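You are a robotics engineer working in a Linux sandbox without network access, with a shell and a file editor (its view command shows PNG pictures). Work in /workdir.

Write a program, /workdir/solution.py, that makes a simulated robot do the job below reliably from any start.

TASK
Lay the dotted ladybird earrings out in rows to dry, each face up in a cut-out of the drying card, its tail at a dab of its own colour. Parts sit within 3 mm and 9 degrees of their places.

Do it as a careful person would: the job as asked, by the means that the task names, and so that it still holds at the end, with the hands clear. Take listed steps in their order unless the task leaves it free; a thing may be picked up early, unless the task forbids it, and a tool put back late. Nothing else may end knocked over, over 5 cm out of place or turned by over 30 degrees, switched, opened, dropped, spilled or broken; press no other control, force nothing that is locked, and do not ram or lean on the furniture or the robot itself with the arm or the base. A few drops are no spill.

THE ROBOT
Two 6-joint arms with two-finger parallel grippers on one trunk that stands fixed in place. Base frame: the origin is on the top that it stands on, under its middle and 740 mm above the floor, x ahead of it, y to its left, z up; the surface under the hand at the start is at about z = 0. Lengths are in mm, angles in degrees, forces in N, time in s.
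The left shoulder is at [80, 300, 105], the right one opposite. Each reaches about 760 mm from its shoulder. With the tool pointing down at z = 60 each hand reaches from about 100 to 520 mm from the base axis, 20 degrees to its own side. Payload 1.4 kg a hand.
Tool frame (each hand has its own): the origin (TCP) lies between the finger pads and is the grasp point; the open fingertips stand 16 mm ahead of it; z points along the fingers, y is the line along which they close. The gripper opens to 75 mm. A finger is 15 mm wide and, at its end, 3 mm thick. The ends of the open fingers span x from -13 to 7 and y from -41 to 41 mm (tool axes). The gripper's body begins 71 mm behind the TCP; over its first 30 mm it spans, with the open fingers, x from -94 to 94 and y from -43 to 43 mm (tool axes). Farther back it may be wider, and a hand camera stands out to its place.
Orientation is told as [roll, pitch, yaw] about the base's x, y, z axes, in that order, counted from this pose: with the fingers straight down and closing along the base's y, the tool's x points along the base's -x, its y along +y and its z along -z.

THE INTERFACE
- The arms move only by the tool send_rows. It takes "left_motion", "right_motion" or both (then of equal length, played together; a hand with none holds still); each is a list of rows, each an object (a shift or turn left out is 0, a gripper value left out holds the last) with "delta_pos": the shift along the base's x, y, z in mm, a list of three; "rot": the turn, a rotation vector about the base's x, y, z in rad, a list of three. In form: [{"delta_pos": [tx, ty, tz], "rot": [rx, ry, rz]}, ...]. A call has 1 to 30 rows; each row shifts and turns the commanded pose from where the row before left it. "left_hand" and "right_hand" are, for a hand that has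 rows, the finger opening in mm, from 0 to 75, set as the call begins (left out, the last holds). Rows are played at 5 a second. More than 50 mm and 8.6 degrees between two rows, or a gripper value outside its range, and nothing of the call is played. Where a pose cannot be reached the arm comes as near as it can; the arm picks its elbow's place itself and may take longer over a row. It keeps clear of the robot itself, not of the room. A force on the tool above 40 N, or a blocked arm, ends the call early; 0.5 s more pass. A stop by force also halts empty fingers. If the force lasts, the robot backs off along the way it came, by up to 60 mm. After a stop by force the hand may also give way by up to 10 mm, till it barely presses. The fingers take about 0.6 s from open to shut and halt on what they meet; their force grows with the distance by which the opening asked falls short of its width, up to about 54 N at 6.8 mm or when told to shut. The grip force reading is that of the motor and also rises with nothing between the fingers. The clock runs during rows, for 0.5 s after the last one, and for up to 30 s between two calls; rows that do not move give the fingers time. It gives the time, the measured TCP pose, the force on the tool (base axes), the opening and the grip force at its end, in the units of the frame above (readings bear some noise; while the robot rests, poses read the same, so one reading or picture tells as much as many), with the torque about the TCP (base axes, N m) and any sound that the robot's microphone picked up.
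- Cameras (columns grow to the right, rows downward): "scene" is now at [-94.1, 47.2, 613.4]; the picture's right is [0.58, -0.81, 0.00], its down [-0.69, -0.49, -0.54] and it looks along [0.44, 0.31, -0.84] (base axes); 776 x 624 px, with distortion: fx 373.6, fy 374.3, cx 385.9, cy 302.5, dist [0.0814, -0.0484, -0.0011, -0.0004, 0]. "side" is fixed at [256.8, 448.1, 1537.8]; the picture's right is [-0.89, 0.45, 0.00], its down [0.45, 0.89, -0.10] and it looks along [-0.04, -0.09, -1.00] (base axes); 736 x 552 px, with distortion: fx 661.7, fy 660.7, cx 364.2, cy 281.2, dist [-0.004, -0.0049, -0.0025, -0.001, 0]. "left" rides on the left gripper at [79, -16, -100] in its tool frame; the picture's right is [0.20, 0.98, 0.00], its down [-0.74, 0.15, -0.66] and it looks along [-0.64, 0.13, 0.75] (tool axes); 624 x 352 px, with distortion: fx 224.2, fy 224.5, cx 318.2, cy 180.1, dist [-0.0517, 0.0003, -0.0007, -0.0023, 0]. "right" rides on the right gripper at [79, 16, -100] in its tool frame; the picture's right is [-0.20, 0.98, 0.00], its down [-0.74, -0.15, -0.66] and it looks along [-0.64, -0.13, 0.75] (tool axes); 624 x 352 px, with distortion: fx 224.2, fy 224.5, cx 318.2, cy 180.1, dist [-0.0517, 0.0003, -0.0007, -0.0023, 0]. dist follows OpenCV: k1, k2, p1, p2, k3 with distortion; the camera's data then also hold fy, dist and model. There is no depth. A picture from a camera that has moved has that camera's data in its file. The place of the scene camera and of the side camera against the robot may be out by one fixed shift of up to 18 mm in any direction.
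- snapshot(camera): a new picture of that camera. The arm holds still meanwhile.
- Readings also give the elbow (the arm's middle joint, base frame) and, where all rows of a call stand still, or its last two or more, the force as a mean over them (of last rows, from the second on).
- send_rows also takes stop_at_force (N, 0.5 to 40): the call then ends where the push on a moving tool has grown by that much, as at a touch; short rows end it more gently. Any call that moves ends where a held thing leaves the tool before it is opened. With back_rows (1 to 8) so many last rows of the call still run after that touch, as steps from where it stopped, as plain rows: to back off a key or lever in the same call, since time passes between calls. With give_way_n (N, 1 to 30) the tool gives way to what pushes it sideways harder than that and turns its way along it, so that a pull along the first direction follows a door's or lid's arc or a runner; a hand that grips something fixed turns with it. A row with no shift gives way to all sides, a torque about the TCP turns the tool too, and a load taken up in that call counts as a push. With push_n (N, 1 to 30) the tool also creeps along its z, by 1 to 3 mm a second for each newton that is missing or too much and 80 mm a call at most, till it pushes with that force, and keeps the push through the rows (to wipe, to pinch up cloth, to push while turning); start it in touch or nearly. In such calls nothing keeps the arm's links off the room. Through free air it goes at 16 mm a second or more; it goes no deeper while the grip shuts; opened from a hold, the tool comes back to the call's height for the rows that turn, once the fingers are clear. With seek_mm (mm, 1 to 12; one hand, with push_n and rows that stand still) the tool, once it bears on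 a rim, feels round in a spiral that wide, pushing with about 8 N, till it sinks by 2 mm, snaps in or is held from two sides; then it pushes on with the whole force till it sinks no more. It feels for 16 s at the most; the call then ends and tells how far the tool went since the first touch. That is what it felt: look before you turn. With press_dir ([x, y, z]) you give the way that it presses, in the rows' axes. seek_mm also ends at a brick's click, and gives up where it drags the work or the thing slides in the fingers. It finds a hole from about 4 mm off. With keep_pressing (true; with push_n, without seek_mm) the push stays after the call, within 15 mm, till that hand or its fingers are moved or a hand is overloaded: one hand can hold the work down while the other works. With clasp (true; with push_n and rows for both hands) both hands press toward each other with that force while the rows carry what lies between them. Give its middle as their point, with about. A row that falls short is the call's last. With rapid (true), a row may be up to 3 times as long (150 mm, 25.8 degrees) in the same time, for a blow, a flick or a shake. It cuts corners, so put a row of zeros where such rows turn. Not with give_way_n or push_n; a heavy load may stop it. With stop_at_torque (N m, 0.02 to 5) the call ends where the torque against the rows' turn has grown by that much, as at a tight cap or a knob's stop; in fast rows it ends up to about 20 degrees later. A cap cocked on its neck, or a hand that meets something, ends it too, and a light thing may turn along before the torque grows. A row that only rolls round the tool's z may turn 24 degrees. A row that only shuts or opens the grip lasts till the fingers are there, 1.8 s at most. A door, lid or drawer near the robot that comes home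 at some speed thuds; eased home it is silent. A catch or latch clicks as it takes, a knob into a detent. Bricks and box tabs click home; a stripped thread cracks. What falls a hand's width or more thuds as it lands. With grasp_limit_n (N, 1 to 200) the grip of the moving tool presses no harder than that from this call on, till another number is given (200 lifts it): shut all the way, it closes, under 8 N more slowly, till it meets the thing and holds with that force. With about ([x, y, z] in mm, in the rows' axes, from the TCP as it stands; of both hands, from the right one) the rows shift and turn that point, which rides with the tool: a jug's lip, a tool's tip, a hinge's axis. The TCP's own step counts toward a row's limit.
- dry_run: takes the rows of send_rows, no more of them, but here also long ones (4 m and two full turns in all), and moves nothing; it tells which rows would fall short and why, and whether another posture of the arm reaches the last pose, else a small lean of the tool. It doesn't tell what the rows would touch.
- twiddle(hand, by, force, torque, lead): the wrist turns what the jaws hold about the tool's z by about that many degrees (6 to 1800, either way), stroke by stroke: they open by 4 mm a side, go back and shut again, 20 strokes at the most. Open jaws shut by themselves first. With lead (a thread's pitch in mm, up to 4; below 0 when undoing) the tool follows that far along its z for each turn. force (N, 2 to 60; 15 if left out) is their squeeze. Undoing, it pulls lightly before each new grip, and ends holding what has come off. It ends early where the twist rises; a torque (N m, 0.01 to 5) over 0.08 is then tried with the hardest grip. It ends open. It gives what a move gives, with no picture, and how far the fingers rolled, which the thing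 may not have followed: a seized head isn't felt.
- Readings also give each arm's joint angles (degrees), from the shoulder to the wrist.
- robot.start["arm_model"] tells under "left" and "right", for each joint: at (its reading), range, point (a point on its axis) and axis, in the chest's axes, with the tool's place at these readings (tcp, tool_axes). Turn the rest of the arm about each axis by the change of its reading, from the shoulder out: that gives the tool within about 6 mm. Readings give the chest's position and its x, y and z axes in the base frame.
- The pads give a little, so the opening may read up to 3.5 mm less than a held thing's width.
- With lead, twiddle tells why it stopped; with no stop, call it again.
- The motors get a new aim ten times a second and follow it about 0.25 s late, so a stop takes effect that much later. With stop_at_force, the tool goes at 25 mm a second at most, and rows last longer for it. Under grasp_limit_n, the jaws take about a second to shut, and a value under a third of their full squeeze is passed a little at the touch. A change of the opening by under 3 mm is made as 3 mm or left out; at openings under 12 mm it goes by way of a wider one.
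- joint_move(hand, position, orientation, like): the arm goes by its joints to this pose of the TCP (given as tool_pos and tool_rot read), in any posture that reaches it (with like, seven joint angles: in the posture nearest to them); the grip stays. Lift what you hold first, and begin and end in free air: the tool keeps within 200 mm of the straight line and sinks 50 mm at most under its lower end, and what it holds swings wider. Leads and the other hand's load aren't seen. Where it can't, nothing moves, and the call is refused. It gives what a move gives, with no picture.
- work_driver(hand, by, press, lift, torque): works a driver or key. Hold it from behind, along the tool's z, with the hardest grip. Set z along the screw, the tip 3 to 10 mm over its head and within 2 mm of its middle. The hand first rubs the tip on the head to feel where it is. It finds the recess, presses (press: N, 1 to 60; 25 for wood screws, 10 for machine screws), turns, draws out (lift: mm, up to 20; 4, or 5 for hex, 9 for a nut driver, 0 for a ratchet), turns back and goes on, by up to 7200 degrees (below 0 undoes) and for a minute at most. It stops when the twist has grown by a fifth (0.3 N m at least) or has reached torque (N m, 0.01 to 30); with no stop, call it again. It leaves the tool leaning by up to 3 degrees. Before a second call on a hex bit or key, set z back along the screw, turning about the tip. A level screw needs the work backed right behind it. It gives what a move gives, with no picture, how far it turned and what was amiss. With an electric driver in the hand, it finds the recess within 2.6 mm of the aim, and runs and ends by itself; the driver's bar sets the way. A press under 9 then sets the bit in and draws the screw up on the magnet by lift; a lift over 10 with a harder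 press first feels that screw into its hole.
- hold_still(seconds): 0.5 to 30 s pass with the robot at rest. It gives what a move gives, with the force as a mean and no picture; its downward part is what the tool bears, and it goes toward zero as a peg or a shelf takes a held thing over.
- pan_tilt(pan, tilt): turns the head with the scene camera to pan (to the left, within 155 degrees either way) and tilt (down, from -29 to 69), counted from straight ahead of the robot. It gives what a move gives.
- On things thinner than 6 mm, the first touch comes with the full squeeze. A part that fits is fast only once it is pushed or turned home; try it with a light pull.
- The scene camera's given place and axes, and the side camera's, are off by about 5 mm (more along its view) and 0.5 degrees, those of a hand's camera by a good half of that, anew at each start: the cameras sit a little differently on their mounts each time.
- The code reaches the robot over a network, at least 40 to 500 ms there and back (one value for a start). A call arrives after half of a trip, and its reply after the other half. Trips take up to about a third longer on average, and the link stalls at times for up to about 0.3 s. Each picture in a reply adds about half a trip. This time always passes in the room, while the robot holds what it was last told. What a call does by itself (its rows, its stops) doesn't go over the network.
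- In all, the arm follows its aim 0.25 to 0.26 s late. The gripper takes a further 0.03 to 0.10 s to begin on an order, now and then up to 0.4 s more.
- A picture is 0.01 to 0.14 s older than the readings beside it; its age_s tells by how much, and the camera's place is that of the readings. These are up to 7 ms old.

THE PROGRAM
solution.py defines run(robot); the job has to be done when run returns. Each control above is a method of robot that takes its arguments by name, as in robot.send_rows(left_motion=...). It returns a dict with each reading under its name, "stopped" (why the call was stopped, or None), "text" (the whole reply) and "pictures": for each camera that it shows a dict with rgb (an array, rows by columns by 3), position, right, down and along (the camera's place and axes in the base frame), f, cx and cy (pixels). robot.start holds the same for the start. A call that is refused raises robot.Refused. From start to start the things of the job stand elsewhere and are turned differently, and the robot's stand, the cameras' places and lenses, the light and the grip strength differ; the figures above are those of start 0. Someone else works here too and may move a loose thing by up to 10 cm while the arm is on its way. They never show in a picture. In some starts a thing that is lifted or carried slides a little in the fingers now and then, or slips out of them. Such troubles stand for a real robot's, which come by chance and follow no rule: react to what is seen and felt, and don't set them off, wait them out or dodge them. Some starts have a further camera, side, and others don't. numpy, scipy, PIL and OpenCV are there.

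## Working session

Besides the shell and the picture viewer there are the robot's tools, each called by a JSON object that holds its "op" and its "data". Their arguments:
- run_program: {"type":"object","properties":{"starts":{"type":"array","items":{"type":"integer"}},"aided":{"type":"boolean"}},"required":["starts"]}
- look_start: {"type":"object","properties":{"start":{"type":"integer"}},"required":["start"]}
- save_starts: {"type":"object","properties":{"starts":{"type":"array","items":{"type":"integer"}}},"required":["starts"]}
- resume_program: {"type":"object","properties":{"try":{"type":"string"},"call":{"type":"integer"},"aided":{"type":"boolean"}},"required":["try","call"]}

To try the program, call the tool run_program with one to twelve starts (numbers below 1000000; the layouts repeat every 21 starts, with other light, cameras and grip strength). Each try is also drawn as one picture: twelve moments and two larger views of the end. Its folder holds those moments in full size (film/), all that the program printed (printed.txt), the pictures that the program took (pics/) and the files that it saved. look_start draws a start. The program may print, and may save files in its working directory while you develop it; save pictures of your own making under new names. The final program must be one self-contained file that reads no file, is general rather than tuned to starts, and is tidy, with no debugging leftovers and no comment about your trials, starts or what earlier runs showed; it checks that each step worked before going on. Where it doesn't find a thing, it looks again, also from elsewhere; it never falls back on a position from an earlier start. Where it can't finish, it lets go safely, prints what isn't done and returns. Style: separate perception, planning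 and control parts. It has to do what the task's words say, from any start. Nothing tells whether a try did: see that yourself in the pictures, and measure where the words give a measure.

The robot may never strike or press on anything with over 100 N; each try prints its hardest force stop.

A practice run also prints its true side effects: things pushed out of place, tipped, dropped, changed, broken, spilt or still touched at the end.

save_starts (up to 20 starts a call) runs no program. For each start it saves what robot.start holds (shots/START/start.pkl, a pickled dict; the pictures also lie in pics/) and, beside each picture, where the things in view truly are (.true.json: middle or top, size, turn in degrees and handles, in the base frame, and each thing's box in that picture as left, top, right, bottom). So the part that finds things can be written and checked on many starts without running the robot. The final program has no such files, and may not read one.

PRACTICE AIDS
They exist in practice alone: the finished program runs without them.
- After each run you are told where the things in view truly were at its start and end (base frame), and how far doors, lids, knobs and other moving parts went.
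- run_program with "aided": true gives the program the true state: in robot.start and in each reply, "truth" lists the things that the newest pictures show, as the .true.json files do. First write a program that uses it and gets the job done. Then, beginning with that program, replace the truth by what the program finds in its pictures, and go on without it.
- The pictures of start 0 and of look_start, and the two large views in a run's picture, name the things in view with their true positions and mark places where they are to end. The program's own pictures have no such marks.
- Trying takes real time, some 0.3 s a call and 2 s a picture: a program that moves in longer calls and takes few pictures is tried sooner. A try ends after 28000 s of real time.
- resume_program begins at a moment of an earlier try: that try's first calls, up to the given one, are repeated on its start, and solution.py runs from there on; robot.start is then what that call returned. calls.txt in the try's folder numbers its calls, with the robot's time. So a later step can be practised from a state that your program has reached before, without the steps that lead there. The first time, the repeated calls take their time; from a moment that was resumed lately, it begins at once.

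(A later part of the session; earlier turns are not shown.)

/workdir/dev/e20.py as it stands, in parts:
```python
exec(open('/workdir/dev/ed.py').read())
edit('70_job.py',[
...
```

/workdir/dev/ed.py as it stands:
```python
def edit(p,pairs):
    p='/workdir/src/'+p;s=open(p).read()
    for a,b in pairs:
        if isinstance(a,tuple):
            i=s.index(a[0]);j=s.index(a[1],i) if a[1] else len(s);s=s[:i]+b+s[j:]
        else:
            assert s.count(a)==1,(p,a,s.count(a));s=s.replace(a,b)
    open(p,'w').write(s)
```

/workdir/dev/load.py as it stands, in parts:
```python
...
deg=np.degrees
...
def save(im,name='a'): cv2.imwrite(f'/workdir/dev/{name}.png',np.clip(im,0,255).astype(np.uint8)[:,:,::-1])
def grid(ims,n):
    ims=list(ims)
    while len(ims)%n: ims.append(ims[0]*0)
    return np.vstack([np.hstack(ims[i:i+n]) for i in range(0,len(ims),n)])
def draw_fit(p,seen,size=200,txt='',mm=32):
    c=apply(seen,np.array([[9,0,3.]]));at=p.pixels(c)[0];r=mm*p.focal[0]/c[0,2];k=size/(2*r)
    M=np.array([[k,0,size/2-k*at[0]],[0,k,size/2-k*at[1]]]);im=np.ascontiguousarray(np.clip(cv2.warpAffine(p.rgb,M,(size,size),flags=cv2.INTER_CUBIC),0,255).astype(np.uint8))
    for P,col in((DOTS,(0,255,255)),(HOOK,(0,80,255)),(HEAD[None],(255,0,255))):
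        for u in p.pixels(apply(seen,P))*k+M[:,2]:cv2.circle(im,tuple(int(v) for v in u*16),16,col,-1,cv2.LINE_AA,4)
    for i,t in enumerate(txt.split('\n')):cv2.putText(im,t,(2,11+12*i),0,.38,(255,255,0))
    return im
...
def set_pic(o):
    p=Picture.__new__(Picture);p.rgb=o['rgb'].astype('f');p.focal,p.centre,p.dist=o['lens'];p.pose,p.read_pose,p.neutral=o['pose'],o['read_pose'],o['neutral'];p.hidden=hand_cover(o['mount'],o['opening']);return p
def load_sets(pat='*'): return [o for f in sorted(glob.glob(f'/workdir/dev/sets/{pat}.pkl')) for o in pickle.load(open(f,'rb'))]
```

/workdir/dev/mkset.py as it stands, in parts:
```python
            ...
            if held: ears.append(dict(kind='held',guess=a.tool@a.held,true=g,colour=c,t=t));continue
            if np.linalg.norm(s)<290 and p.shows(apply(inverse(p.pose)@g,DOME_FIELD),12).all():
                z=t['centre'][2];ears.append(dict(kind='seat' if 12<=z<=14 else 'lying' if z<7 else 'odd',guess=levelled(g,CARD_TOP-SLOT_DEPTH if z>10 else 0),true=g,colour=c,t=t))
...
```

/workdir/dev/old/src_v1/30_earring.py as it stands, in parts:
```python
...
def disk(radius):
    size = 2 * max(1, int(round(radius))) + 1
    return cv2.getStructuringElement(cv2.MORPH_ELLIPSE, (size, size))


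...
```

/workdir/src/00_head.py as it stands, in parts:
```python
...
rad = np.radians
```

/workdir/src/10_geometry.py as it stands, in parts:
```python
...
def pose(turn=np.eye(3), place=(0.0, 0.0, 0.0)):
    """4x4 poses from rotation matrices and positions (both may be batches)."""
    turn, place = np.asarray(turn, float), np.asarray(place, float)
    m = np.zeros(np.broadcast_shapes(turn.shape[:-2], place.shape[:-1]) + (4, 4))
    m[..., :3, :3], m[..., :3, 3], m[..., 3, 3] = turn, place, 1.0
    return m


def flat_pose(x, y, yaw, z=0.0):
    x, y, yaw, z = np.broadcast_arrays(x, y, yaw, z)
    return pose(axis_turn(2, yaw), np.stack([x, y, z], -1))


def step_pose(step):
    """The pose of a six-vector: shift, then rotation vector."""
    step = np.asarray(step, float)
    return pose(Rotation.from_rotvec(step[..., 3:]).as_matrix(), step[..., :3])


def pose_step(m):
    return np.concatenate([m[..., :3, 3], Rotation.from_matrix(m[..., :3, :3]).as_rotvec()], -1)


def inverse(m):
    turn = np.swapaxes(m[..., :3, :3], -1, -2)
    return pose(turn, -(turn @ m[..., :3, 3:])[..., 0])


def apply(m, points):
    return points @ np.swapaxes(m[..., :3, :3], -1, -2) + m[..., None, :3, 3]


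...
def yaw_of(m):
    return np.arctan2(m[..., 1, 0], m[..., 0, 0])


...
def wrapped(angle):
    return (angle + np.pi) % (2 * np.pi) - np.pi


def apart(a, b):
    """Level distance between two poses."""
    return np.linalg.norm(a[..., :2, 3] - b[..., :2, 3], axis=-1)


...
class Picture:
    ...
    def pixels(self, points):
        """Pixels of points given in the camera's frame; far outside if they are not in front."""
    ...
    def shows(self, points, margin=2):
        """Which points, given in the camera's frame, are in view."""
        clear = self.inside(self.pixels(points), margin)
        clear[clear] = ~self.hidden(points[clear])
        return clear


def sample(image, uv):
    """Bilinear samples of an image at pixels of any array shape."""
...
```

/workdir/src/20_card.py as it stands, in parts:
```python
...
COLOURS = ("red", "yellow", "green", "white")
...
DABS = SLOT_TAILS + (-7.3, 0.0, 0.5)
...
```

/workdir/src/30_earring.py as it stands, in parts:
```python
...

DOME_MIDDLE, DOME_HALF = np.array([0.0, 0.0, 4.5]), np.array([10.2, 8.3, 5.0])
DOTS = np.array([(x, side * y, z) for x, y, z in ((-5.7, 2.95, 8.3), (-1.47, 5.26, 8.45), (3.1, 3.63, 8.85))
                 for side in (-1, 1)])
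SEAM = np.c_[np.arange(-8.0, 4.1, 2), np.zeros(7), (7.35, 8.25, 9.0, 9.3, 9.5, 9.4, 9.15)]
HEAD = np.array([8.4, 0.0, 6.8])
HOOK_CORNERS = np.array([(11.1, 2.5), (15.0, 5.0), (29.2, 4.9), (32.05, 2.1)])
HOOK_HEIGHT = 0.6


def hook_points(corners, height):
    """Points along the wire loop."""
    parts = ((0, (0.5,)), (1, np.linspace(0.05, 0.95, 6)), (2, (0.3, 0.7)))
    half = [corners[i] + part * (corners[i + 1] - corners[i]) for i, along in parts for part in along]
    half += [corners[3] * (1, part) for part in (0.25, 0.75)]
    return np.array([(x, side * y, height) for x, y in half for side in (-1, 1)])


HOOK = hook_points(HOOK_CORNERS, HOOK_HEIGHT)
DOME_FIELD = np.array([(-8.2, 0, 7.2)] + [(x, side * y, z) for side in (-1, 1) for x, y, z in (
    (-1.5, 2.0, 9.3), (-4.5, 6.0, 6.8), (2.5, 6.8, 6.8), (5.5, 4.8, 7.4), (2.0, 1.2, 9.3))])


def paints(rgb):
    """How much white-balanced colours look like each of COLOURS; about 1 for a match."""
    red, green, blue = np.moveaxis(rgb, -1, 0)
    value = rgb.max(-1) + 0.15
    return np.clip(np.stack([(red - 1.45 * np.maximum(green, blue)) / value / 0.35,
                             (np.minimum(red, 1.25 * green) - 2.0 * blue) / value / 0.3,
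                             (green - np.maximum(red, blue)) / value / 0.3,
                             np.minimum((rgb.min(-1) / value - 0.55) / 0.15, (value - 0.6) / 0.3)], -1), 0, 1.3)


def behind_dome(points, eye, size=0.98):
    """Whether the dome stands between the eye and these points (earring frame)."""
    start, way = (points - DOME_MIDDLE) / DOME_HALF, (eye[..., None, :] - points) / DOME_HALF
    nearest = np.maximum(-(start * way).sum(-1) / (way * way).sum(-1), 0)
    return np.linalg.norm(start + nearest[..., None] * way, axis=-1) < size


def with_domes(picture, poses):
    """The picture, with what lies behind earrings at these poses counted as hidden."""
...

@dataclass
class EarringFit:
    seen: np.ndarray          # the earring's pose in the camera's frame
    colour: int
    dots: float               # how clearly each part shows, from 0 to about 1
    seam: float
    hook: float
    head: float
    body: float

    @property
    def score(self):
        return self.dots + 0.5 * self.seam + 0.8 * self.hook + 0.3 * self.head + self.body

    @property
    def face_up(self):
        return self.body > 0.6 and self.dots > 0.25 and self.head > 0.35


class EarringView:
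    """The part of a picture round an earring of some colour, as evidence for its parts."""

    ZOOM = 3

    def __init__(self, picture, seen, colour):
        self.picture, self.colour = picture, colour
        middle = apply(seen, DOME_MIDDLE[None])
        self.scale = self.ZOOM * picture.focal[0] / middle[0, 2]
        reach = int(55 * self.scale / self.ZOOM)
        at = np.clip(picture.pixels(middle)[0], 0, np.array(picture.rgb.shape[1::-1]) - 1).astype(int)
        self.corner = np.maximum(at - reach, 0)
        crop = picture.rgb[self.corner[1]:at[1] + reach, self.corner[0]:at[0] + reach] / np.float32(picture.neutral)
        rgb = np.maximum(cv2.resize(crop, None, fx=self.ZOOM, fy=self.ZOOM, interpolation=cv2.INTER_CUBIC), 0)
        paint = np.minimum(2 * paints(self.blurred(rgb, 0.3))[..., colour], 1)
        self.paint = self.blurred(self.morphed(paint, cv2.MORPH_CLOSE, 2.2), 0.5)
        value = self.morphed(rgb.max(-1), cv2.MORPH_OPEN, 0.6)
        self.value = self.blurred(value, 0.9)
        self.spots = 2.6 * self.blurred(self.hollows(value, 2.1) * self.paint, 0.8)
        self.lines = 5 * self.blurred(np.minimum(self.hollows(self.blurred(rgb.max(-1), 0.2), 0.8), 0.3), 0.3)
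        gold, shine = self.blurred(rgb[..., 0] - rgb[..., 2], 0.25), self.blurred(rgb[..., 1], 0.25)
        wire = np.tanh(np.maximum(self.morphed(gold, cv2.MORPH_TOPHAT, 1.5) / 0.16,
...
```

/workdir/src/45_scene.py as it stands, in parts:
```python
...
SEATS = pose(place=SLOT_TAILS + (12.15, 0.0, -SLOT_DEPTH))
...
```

View /workdir/dev/a.png

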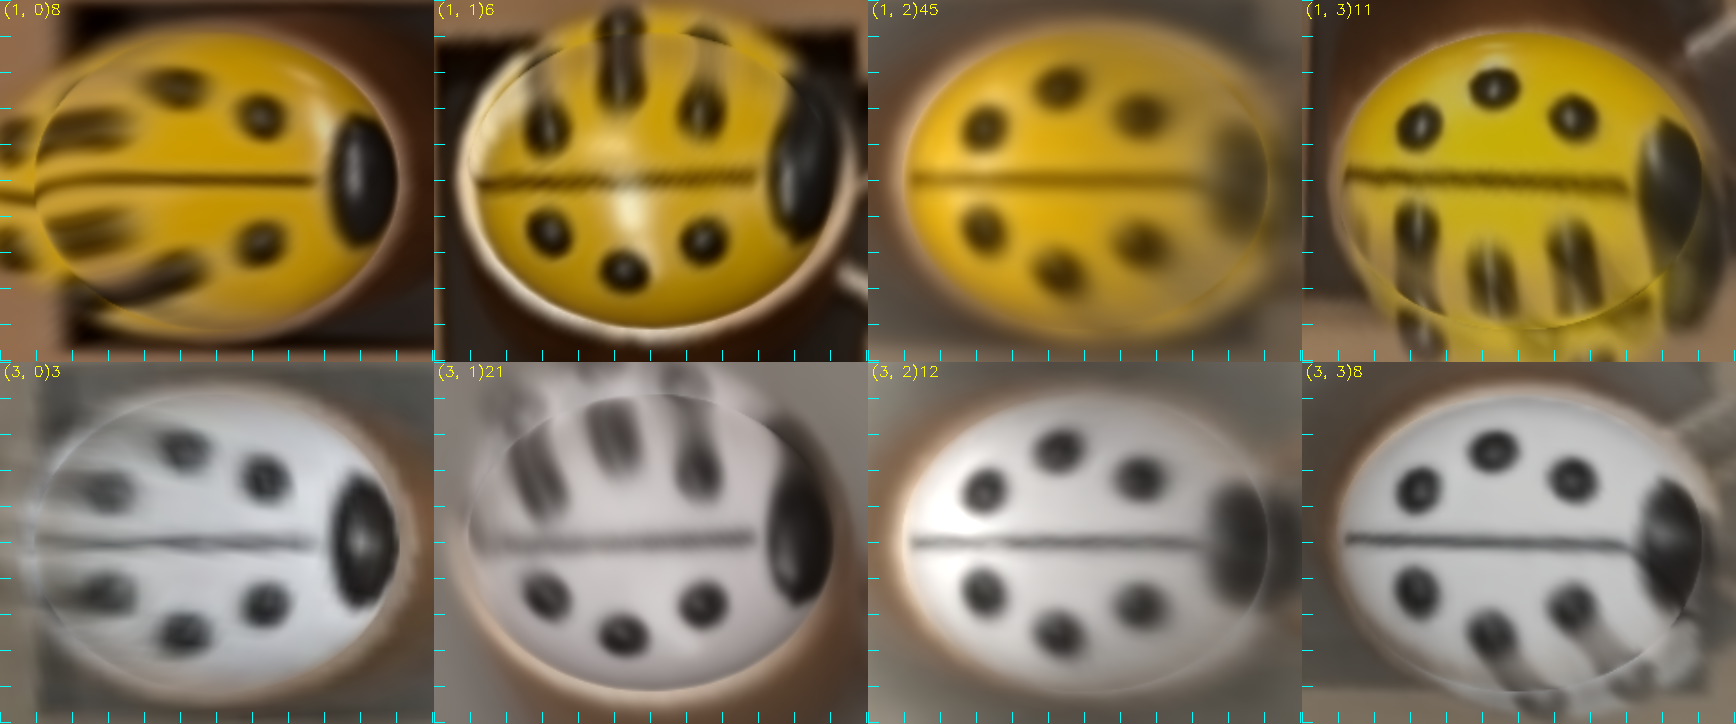

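```bash
cd /workdir; cp -r src dev/old/src_v3; cat > dev/e21.py <<'EOF'
exec(open('/workdir/dev/ed.py').read())
edit('30_earring.py',[
(('DOME_MIDDLE, DOME_HALF','def behind_dome'),'''DOME_MIDDLE, DOME_HALF = np.array([0.0, 0.0, 4.5]), np.array([10.2, 8.3, 5.0])
RIM_HALF = np.array([11.0, 9.0])
MARKS = ((-5.7, 2.95, 1.3, 1.3), (-1.47, 5.15, 1.3, 1.25), (3.1, 3.55, 1.3, 1.3),   # x, |y| and half axes:
         (8.4, 0.0, 2.0, 3.9), (-3.0, 0.0, 9.0, 0.3))                               # dots, head and seam
HOOK_CORNERS = np.array([(11.1, 2.5), (15.0, 5.0), (29.2, 4.9), (32.05, 2.1)])
HOOK_HEIGHT = 0.6


def dome_points(step=0.9, blur=0.55):
    """Points on the dome, and how much paint, rather than black, shows round each."""
    x, y = np.meshgrid(np.arange(-12, 12.01, 0.1), np.arange(-9.9, 9.91, 0.1))
    black = np.any([np.hypot((x - mx) / a, (np.abs(y) - my) / b) < 1 for mx, my, a, b in MARKS], 0)
    paint = ndimage.gaussian_filter(1.0 - black, 10 * blur)
    x, y, paint = (grid[::round(10 * step), ::round(10 * step)] for grid in (x, y, paint))
    out = np.hypot(x / DOME_HALF[0], y / DOME_HALF[1])
    inside = out < 0.95
    return np.c_[x[inside], y[inside], DOME_MIDDLE[2] + DOME_HALF[2] * np.sqrt(1 - out[inside] ** 2)], paint[inside]


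def hook_points():
    """Points along the wire loop."""
    corners = HOOK_CORNERS
    parts = ((0, (0.5,)), (1, np.linspace(0.05, 0.95, 8)), (2, (0.3, 0.7)))
    half = [corners[i] + part * (corners[i + 1] - corners[i]) for i, along in parts for part in along]
    half += [corners[3] * (1, part) for part in (0.25, 0.75)]
    return np.array([(x, side * y, HOOK_HEIGHT) for x, y in half for side in (-1, 1)])


DOME, DOME_PAINT = dome_points()
HOOK = hook_points()
RIM = np.array([(*RIM_HALF * (np.cos(angle), np.sin(angle)), 3.6) for angle in np.arange(32) * np.pi / 16])
PAINT_CHANNELS = np.float32([(1.0, -0.3, -0.3), (0.5, 0.5, -0.5), (-0.3, 1.0, -0.3), (0.3, 0.35, 0.35)])


def paints(rgb):
    """How much white-balanced colours look like each of COLOURS; about 1 for a match."""
    red, green, blue = np.moveaxis(rgb, -1, 0)
    value = rgb.max(-1) + 0.15
    return np.clip(np.stack([(red - 1.45 * np.maximum(green, blue)) / value / 0.35,
                             (np.minimum(red, 1.25 * green) - 2.0 * blue) / value / 0.3,
                             (green - np.maximum(red, blue)) / value / 0.3,
                             np.minimum((rgb.min(-1) / value - 0.55) / 0.15, (value - 0.6) / 0.3)], -1), 0, 1.3)


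PAINT_HUES = np.array([(0.72, 0.14, 0.14), (0.52, 0.42, 0.06), (0.26, 0.58, 0.16), (0.33, 0.33, 0.34)])
GOLD_HUE = np.array([0.45, 0.32, 0.23])


'''),
(('@dataclass\nclass EarringFit',None),'''@dataclass
class EarringFit:
    seen: np.ndarray          # the earring's pose in the camera's frame
    colour: int
    pattern: float            # how clearly each part shows, from 0 to about 1
    outline: float
    hook: float
    hue: np.ndarray = None

    @property
    def score(self):
        return np.dot((self.pattern, self.outline, self.hook), EarringView.WEIGHTS)

    @property
    def face_up(self):
        return self.score > 0.0


class EarringView:
    """The part of a picture round an earring of some colour, as evidence for its parts."""

    ZOOM = 3
    WEIGHTS = (1.0, 0.4, 0.5)
    STEPS = np.r_[[0.1] * 3, [0.005] * 3]

    def __init__(self, picture, seen, colour):
        self.picture, self.colour = picture, colour
        middle = apply(seen, DOME_MIDDLE[None])
        self.scale = self.ZOOM * picture.focal[0] / middle[0, 2]
        reach = int(55 * self.scale / self.ZOOM)
        at = np.clip(picture.pixels(middle)[0], 0, np.array(picture.rgb.shape[1::-1]) - 1).astype(int)
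        self.corner = np.maximum(at - reach, 0)
        crop = picture.rgb[self.corner[1]:at[1] + reach, self.corner[0]:at[0] + reach] / np.float32(picture.neutral)
        rgb = np.maximum(cv2.resize(crop, None, fx=self.ZOOM, fy=self.ZOOM, interpolation=cv2.INTER_CUBIC), 0)
        self.rgb = rgb
        self.marks = np.maximum(self.blurred(rgb @ PAINT_CHANNELS[colour], 0.3), 0) + 0.01
        smooth = self.blurred(rgb, 0.4) + 0.02
        hue = smooth / smooth.sum(-1, keepdims=True)
        to_paint, to_gold = (np.linalg.norm(hue - np.float32(other), axis=-1) for other in (PAINT_HUES[colour], GOLD_HUE))
        self.paint = to_gold / (to_paint + to_gold)
        light = np.log(self.blurred(rgb, 0.25) + 0.12)
        wire = np.tanh(np.maximum(self.ridges(light[..., 0] - light[..., 2], 1.5) / 0.2,
                                  self.ridges(light[..., 0], 1.2) / 0.4))
        self.wire, self.wide_wire = 1.3 * self.blurred(wire, 0.4), 1.9 * self.blurred(wire, 0.9)

    def blurred(self, image, width):
        return cv2.GaussianBlur(image, (0, 0), width * self.scale)

    def ridges(self, image, radius):
        return cv2.morphologyEx(image, cv2.MORPH_TOPHAT, disk(radius * self.scale))

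    def visible(self, seen):
        """The points of dome, rim and hook that show at this pose, and the dome's pattern at its points."""
        eye = inverse(seen)[:3, 3]
        normals = (DOME - DOME_MIDDLE) / DOME_HALF ** 2
        facing = normals @ eye / np.linalg.norm(normals, axis=1) / np.linalg.norm(eye)
        shown = self.picture.shows(apply(seen, np.vstack([DOME, RIM, HOOK])))
        dome, rim, hook = np.split(shown, np.cumsum([len(DOME), len(RIM)]))
        dome &= facing > 0.2
        hook &= ~behind_dome(HOOK + (0, 0, 0.4), eye, 1.05)
        rim &= ~behind_dome(RIM + (0, 0, 0.4), eye, 1.1)
        return DOME[dome], RIM[rim], HOOK[hook], DOME_PAINT[dome], facing[dome]

    def evidence(self, seen, steps, visible, rough=False):
        """How clearly pattern, outline and hook show at the poses that these small steps lead to."""
        dome, rim, hook, paint, facing = visible
        if len(dome) < 40 or len(rim) < 4:
            return np.zeros((len(steps), 3))
        trials = seen @ step_pose(np.vstack([np.zeros(6), np.diag(self.STEPS)]))
        uv = (self.picture.pixels(apply(trials, np.vstack([dome, rim, hook]))) - self.corner + 0.5) * self.ZOOM - 0.5
        uv = np.float32(uv[0] + np.tensordot(steps / self.STEPS, uv[1:] - uv[0], 1))
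        on_dome, on_rim, on_hook = np.split(uv, np.cumsum([len(dome), len(rim)]), 1)

        def look_up(image, at):
            return cv2.remap(image, np.ascontiguousarray(at), None, cv2.INTER_LINEAR, borderMode=cv2.BORDER_REPLICATE)

        x, y, z = (dome / DOME_HALF).T
        weights = np.sqrt(facing / facing.sum())
        shading = np.linalg.qr(weights[:, None] * np.c_[np.ones(len(x)), x, y, z, x * x, x * y])[0]
        marks = look_up(self.marks, on_dome)
        marks = weights * np.log(np.vstack([paint, marks / marks.mean(1, keepdims=True)]) + 0.5)
        marks -= marks @ shading @ shading.T
        pattern = marks[1:] @ marks[0] / np.sqrt((marks[0] @ marks[0]) * ((marks[1:] ** 2).sum(1) + 0.03 ** 2))
        inner = facing * (paint > 0.9)
        outline = (look_up(self.paint, on_dome) @ inner / inner.sum() - look_up(self.paint, on_rim).mean(1)) / 0.5
        wire = look_up(self.wide_wire if rough else self.wire, on_hook).sum(1) if len(hook) else np.zeros(len(steps))
        return np.c_[pattern, outline, wire / max(len(hook), 14)]

    def search(self, seen, reach, yaws):
        """The best poses, with unlike yaws, among shifts up to reach in the earring's own plane."""
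        shifts = np.arange(-reach, reach + 0.1, 1.0)
        steps = np.array([(x, y, 0, 0, 0, 0) for x in shifts for y in shifts if np.hypot(x, y) < reach + 1])
        found = []
        for yaw in yaws:
            turned = seen @ flat_pose(0, 0, yaw)
            scores = self.evidence(turned, steps, self.visible(turned), True) @ self.WEIGHTS
            found.append((scores.max(), yaw, turned @ step_pose(steps[scores.argmax()])))
        best = []
        for _, yaw, m in sorted(found, key=lambda entry: -entry[0]):
            if all(abs(wrapped(yaw - other)) > rad(20) for other, _ in best):
                best.append((yaw, m))
        return [m for _, m in best[:2]]

    def refine(self, seen, spread):
        """Climb to the best pose; spread says how freely each of its six numbers may change."""
        rng, spread = np.random.default_rng(0), np.asarray(spread, float)
        visible, mean = self.visible(seen), np.zeros(6)
        cover = np.diag(np.minimum(spread, [0.8] * 3 + [rad(3)] * 3) ** 2)
        for _ in range(10):
            steps = rng.multivariate_normal(mean, cover, 200)
            scores = self.evidence(seen @ step_pose(mean), steps - mean, visible) @ self.WEIGHTS
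            scores -= 0.004 * ((steps / np.maximum(spread, 1e-6)) ** 2).sum(1)
            best = steps[np.argsort(-scores)[:30]]
            cover = (best - mean).T @ (best - mean) / len(best)
            mean = best.mean(0)
        seen = seen @ step_pose(mean)
        visible = self.visible(seen)
        rgb = sample(self.picture.rgb, self.picture.pixels(apply(seen, visible[0][visible[3] > 0.9]))) / self.picture.neutral
        rgb = np.median(rgb, 0) if len(rgb) else np.ones(3)
        return EarringFit(seen, self.colour, *self.evidence(seen, np.zeros((1, 6)), visible)[0], np.r_[(rgb+.02) / (rgb+.02).sum(), rgb.sum()/3])


def fit_lying(picture, guess, colour, reach=5, yaws=rad(np.arange(0, 360, 6))):
    """Fit an earring that lies flat and face up near guess, a level pose; None if none shows there."""
    seen = inverse(picture.pose) @ guess
    if not picture.inside(picture.pixels(apply(seen, DOME_MIDDLE[None])), 8)[0]:
        return None
    view = EarringView(picture, seen, colour)
    fits = [view.refine(start, (5, 5, 0, 0, 0, rad(20))) for start in view.search(seen, reach, yaws)]
    return max((fit for fit in fits if fit.face_up), key=lambda fit: fit.score, default=None)
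''')])
EOF
python3 dev/e21.py
sed -i 's/DOME_FIELD/DOME[::20]/' dev/mkset.py; sed -i 's/for P,col in ((DOTS,(0,255,255)),(HOOK,(0,80,255)),(HEAD\[None\],(255,0,255))):/for P,col in ((np.array([(x,s*y,8.5) for x,y,_,_ in MARKS[:3] for s in(-1,1)]),(0,255,255)),(HOOK,(0,80,255)),(np.array([[8.4,0,7.]]),(255,0,255))):/' dev/load.py
cat > dev/s2.py <<'EOF'
import os;os.environ['OMP_NUM_THREADS']=os.environ['OPENBLAS_NUM_THREADS']='1'
exec(open('/workdir/dev/load.py').read());cv2.setNumThreads(1)
from multiprocessing import Pool
if len(sys.argv)>2: exec(sys.argv[2])
S=load_sets();rng=np.random.default_rng(1);jobs=[]
for k,o in enumerate(S):
    for j,e in enumerate(o['ears']):
        d=np.linalg.norm(e['guess'][:3,3]-o['pose'][:3,3])
        if e['kind']=='held' or rng.random()<(0.15 if e['kind']=='seat' or d>230 else .6): jobs.append((k,j,rng.uniform(-3,3,2)))
    if rng.random()<.3:
        for _ in range(20):
            g=o['pose']@pose(place=(0,0,170));c=int(rng.integers(4))
            r=rng.random()
            if r<.3: g=o['card']@SEATS[rng.integers(16)]
            elif r<.5: i=rng.integers(16);g=o['card']@pose(place=DABS[i]-(0,0,6));c=max(o['dabs'][i],0)
            else: g=flat_pose(*(g[:2,3]+rng.uniform(-120,120,2)),0)
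            s=inverse(o['pose'])@g
            if len(o['all'])>=14 and apart(np.array(o['all']),g).min()>14 and np.linalg.norm(s[:3,3])<260 and set_pic(o).shows(apply(s,DOME[::20]),12).all() and np.all(apart(o['card']@SEATS[o['filled']],g)>14): jobs.append((k,dict(kind='neg',guess=g,true=g,colour=c),np.zeros(2)));break
def do(job):
    k,j,n=job;o=S[k];e=o['ears'][j] if isinstance(j,int) else j;p=set_pic(o);t=time.process_time()
    if e['kind']=='held':
        s=inverse(p.pose)@e['guess'];f=EarringView(p,s,e['colour']).refine(s,(3,1,0,0,0,rad(8)))
    else: f=fit_lying(p,e['guess']@flat_pose(*n,n[0]),e['colour'],6)
    if f is None: return None
    m=p.pose@f.seen
    return dict(k=k,kind=e['kind'],colour=e['colour'],f=f,err=np.r_[(m-e['true'])[:2,3],deg(wrapped(yaw_of(m)-yaw_of(e['true'])))],dist=np.linalg.norm(f.seen[:3,3]),t=time.process_time()-t,run=o['run'],i=o['i'],inhand=o['mount']@f.seen,cos=inverse(f.seen)[2,3]/np.linalg.norm(f.seen[:3,3]))
jobs=jobs[::int(sys.argv[1])]
with Pool(2) as P: res=P.map(do,jobs,20)
print('None:',{k:sum(r is None and (S[j[0]]['ears'][j[1]] if isinstance(j[1],int) else j[1])['kind']==k for r,j in zip(res,jobs)) for k in('held','lying','seat','neg')})
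res=[r for r in res if r];pickle.dump(res,open('/workdir/dev/res.pkl','wb'))
for kind in('held','lying','seat','neg'):
  for lo,hi in((0,180),(180,230),(230,999)):
    r=[x for x in res if x['kind']==kind and lo<x['dist']<=hi]
    if not r: continue
    E=np.array([x['err'] for x in r]);ok=np.abs(E[:,2])<8;F=np.array([(x['f'].pattern,x['f'].outline,x['f'].hook,x['f'].score) for x in r])
    q=(50,90,99,100) if kind=='neg' else (0,1,10,50)
    print(kind,lo,len(r),'bad',(~ok).sum(),'yaw sd %.2f'%E[ok,2].std(),*np.percentile(F if kind=='neg' else F[ok],q,0).T,'t %.2f'%np.mean([x['t'] for x in r]))
for c in range(4): print(c,np.percentile([x['f'].hue for x in res if x['colour']==c and x['kind']!='neg'],(0,2,50,98,100),0).T.tolist().__repr__()[:0],*np.percentile([x['f'].hue for x in res if x['colour']==c and x['kind']!='neg'],(0,2,50,98,100),0).T)
H=[x for x in res if x['kind']=='held'];D=np.array([pose_step(inverse(a['inhand'])@b['inhand'])[[0,1,5]]*(1,1,57.3) for a,b in zip(H,H[1:]) if a['run']==b['run'] and b['i']==a['i']+1])
if len(D): print('held diffs',len(D),D.std(0),np.abs(D).max(0))
EOF
time python3 dev/s2.py 1
```

```text
None: {'held': 0, 'lying': 560, 'seat': 182, 'neg': 301}
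held 0 309 bad 1 yaw sd 0.69 [0. 0. 0. 0.] [0. 0. 0. 0.] [0. 0. 0. 0.] [0. 0. 0. 0.] t 0.07
0  [0.55 0.57 0.69 0.73 0.76] [0.12 0.14 0.17 0.22 0.23] [0.12 0.12 0.15 0.21 0.23] [0.11 0.12 0.2  0.35 0.37]
1  [0.47 0.48 0.5  0.51 0.52] [0.37 0.38 0.39 0.41 0.41] [0.07 0.08 0.11 0.14 0.16] [0.19 0.19 0.3  0.69 0.71]
2  [0.25 0.25 0.28 0.32 0.32] [0.44 0.46 0.53 0.59 0.6 ] [0.15 0.16 0.19 0.23 0.24] [0.07 0.08 0.19 0.35 0.43]
3  [0.32 0.32 0.33 0.34 0.34] [0.32 0.32 0.33 0.33 0.33] [0.33 0.33 0.35 0.35 0.36] [0.37 0.4  0.66 0.89 0.9 ]
held diffs 239 [0.06 0.07 0.22] [0.35 0.36 1.56]
real	0m55.134s
user	1m36.662s
sys	0m9.370s
```

```bash
cd /workdir; sed -i 's/rim &= ~behind_dome(RIM + (0, 0, 0.4), eye, 1.1)/rim \&= ~behind_dome(RIM, eye, 1.05)/' src/30_earring.py; time python3 dev/s2.py 1
```

```text
None: {'held': 0, 'lying': 0, 'seat': 0, 'neg': 0}
held 0 309 bad 0 yaw sd 0.91 [0.51 0.62 0.72 0.79] [0.35 0.54 0.72 1.18] [0.08 0.12 0.29 0.64] [1.08 1.24 1.35 1.58] t 0.08
lying 0 265 bad 0 yaw sd 0.87 [0.65 0.75 0.83 0.89] [0.27 0.35 0.67 0.94] [0.   0.   0.43 0.61] [1.16 1.27 1.38 1.56] t 0.22
lying 180 222 bad 0 yaw sd 1.20 [0.66 0.72 0.79 0.88] [0.15 0.29 0.67 0.89] [0.13 0.13 0.3  0.5 ] [1.1  1.13 1.27 1.49] t 0.19
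lying 230 73 bad 1 yaw sd 1.50 [0.61 0.64 0.75 0.85] [0.16 0.19 0.48 0.9 ] [0.06 0.06 0.15 0.37] [0.89 0.89 1.06 1.38] t 0.17
seat 0 63 bad 0 yaw sd 1.27 [0.74 0.77 0.82 0.87] [0.77 0.83 1.04 1.22] [0.   0.   0.39 0.55] [1.27 1.32 1.52 1.62] t 0.22
seat 180 58 bad 1 yaw sd 1.84 [0.71 0.73 0.78 0.87] [0.74 0.76 0.96 1.15] [0.15 0.24 0.4  0.5 ] [1.34 1.34 1.42 1.58] t 0.20
seat 230 61 bad 3 yaw sd 2.25 [0.42 0.47 0.65 0.81] [0.35 0.35 0.53 1.03] [0.08 0.09 0.21 0.42] [0.91 0.95 1.14 1.37] t 0.17
neg 0 99 bad 94 yaw sd 3.78 [0.31 0.47 0.56 0.6 ] [0.   0.32 0.59 0.62] [0.14 0.52 0.76 0.85] [0.45 0.68 0.88 0.92] t 0.23
neg 180 124 bad 116 yaw sd 3.29 [0.23 0.46 0.54 0.58] [0.   0.37 0.62 0.79] [0.11 0.52 0.75 0.9 ] [0.35 0.72 0.89 0.94] t 0.19
neg 230 78 bad 74 yaw sd 5.22 [0.25 0.43 0.51 0.53] [0.   0.3  0.73 0.75] [0.05 0.57 0.78 0.83] [0.31 0.75 0.86 0.91] t 0.18
0  [0.52 0.55 0.66 0.73 0.76] [0.12 0.14 0.18 0.23 0.24] [0.12 0.13 0.17 0.22 0.24] [0.11 0.12 0.41 0.73 0.92]
1  [0.42 0.43 0.49 0.51 0.52] [0.36 0.37 0.4  0.41 0.43] [0.05 0.08 0.11 0.2  0.22] [0.19 0.2  0.72 1.17 1.3 ]
2  [0.24 0.25 0.28 0.31 0.32] [0.45 0.46 0.51 0.58 0.59] [0.16 0.16 0.21 0.24 0.25] [0.07 0.1  0.41 0.72 0.84]
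3  [0.32 0.32 0.33 0.33 0.35] [0.32 0.32 0.33 0.33 0.33] [0.33 0.34 0.35 0.35 0.36] [0.38 0.49 1.35 1.77 1.82]
held diffs 239 [0.08 0.06 1.25] [ 0.5   0.3  16.05]
real	2m2.088s
user	3m47.085s
sys	0m10.245s
```

```bash
cd /workdir; cat > dev/s3.py <<'EOF'
exec(open('/workdir/dev/load.py').read())
S=load_sets();res=pickle.load(open('/workdir/dev/res.pkl','rb'))
def im(x): f=x['f'];return draw_fit(set_pic(S[x['k']]),f.seen,200,'%s %d %s c%d d%.0f\np%.2f o%.2f h%.2f\n%.1f'%(x['run'][-3:],x['i'],x['kind'],x['colour'],x['dist'],f.pattern,f.outline,f.hook,x['err'][2]))
P=[x for x in res if x['kind']!='neg'];N=[x for x in res if x['kind']=='neg']
ims=[im(x) for x in sorted(P,key=lambda x:-abs(x['err'][2]))[:18]]+[im(x) for x in sorted([x for x in P if x['dist']<230],key=lambda x:x['f'].score)[:9]]+[im(x) for x in sorted(N,key=lambda x:-x['f'].score)[:18]]
save(grid(ims,9))
H=[x for x in res if x['kind']=='held'];D=np.array([np.r_[a['i'],pose_step(inverse(a['inhand'])@b['inhand'])[[0,1,5]]*(1,1,57.3)] for a,b in zip(H,H[1:]) if a['run']==b['run'] and b['i']==a['i']+1]);print(D[np.argsort(-abs(D[:,3]))[:8]],np.median(abs(D),0))
EOF
python3 dev/s3.py
```

```text
Traceback (most recent call last):
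  File "/workdir/dev/s3.py", line 5, in <module>
    ims=[im(x) for x in sorted(P,key=lambda x:-abs(x['err'][2]))[:18]]+[im(x) for x in sorted([x for x in P if x['dist']<230],key=lambda x:x['f'].score)[:9]]+[im(x) for x in sorted(N,key=lambda x:-x['f'].score)[:18]]
         ~~^^^
  File "/workdir/dev/s3.py", line 3, in im
    def im(x): f=x['f'];return draw_fit(set_pic(S[x['k']]),f.seen,200,'%s %d %s c%d d%.0f\np%.2f o%.2f h%.2f\n%.1f'%(x['run'][-3:],x['i'],x['kind'],x['colour'],x['dist'],f.pattern,f.outline,f.hook,x['err'][2]))
                               ~~~~~~~~^^^^^^^^^^^^^^^^^^^^^^^^^^^^^^^^^^^^^^^^^^^^^^^^^^^^^^^^^^^^^^^^^^^^^^^^^^^^^^^^^^^^^^^^^^^^^^^^^^^^^^^^^^^^^^^^^^^^^^^^^^^^^^^^^^^^^^^^^^^^^^^^^^^^^^^^^^^^^^^^^^^^^^^^^^^
  File "<string>", line 19, in draw_fit
NameError: name 'DOTS' is not defined
```

View /workdir/dev/a.png

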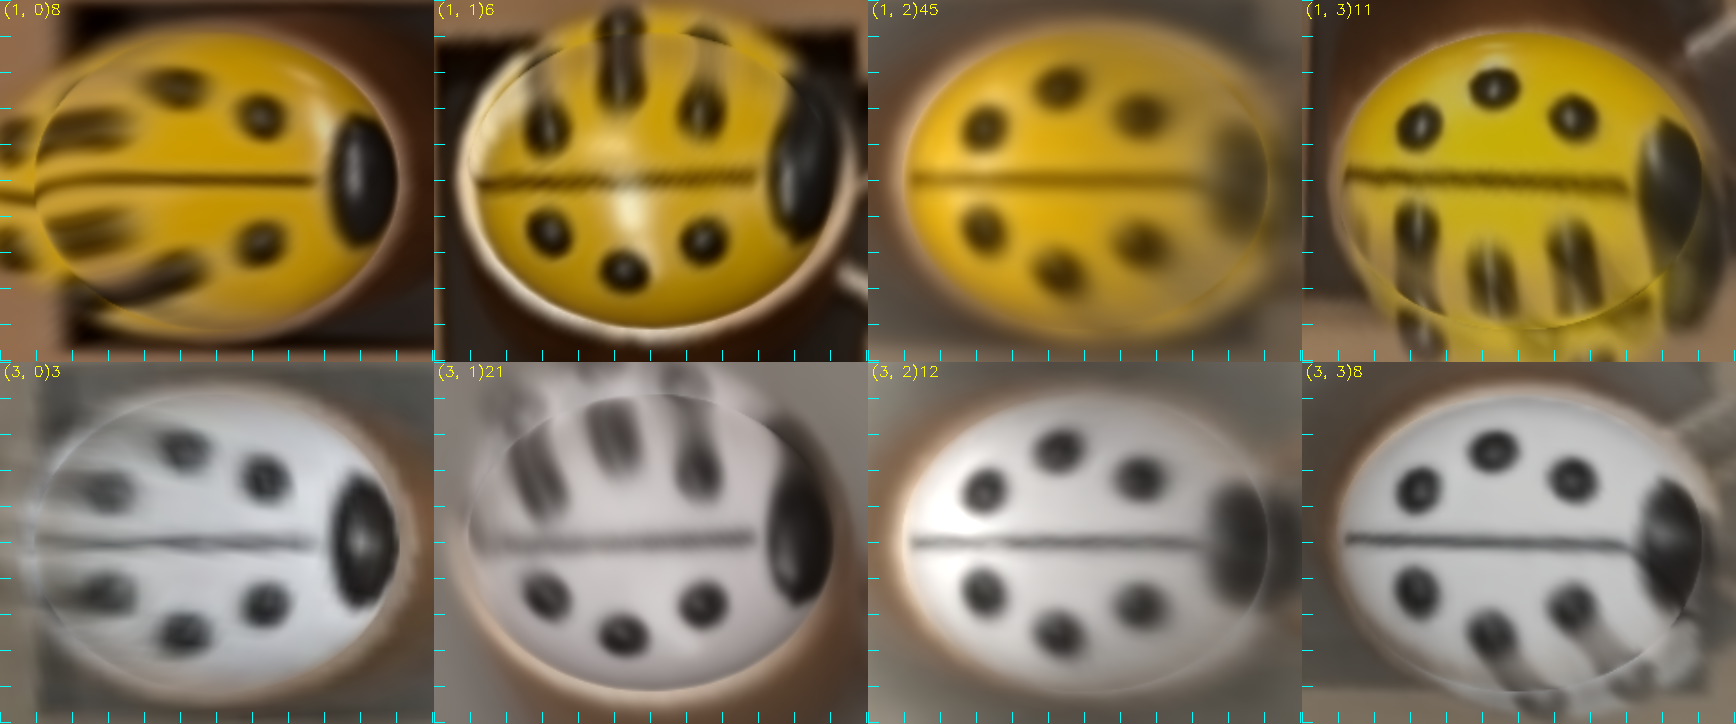

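```bash
cd /workdir; python3 - <<'EOF'
p='dev/load.py';s=open(p).read()
s=s.replace("(DOTS,(0,255,255))","(np.array([(x,s*y,8.5) for x,y,_,_ in MARKS[:3] for s in(-1,1)]),(0,255,255))").replace("HEAD[None]","np.array([[8.4,0,7.]])");open(p,'w').write(s)
EOF
grep -n "DOTS\|HEAD" dev/load.py; python3 dev/s3.py
```

```text
[[124.    -0.05  -0.3   16.05]
 [101.     0.07  -0.18  -3.52]
 [ 31.    -0.01  -0.23  -3.46]
 [ 41.    -0.03  -0.22  -3.04]
 [ 30.    -0.06   0.21   2.98]
 [ 42.     0.05   0.21   2.89]
 [100.    -0.02   0.17   2.75]
 [312.    -0.01  -0.12  -2.38]] [128.     0.02   0.02   0.16]
```

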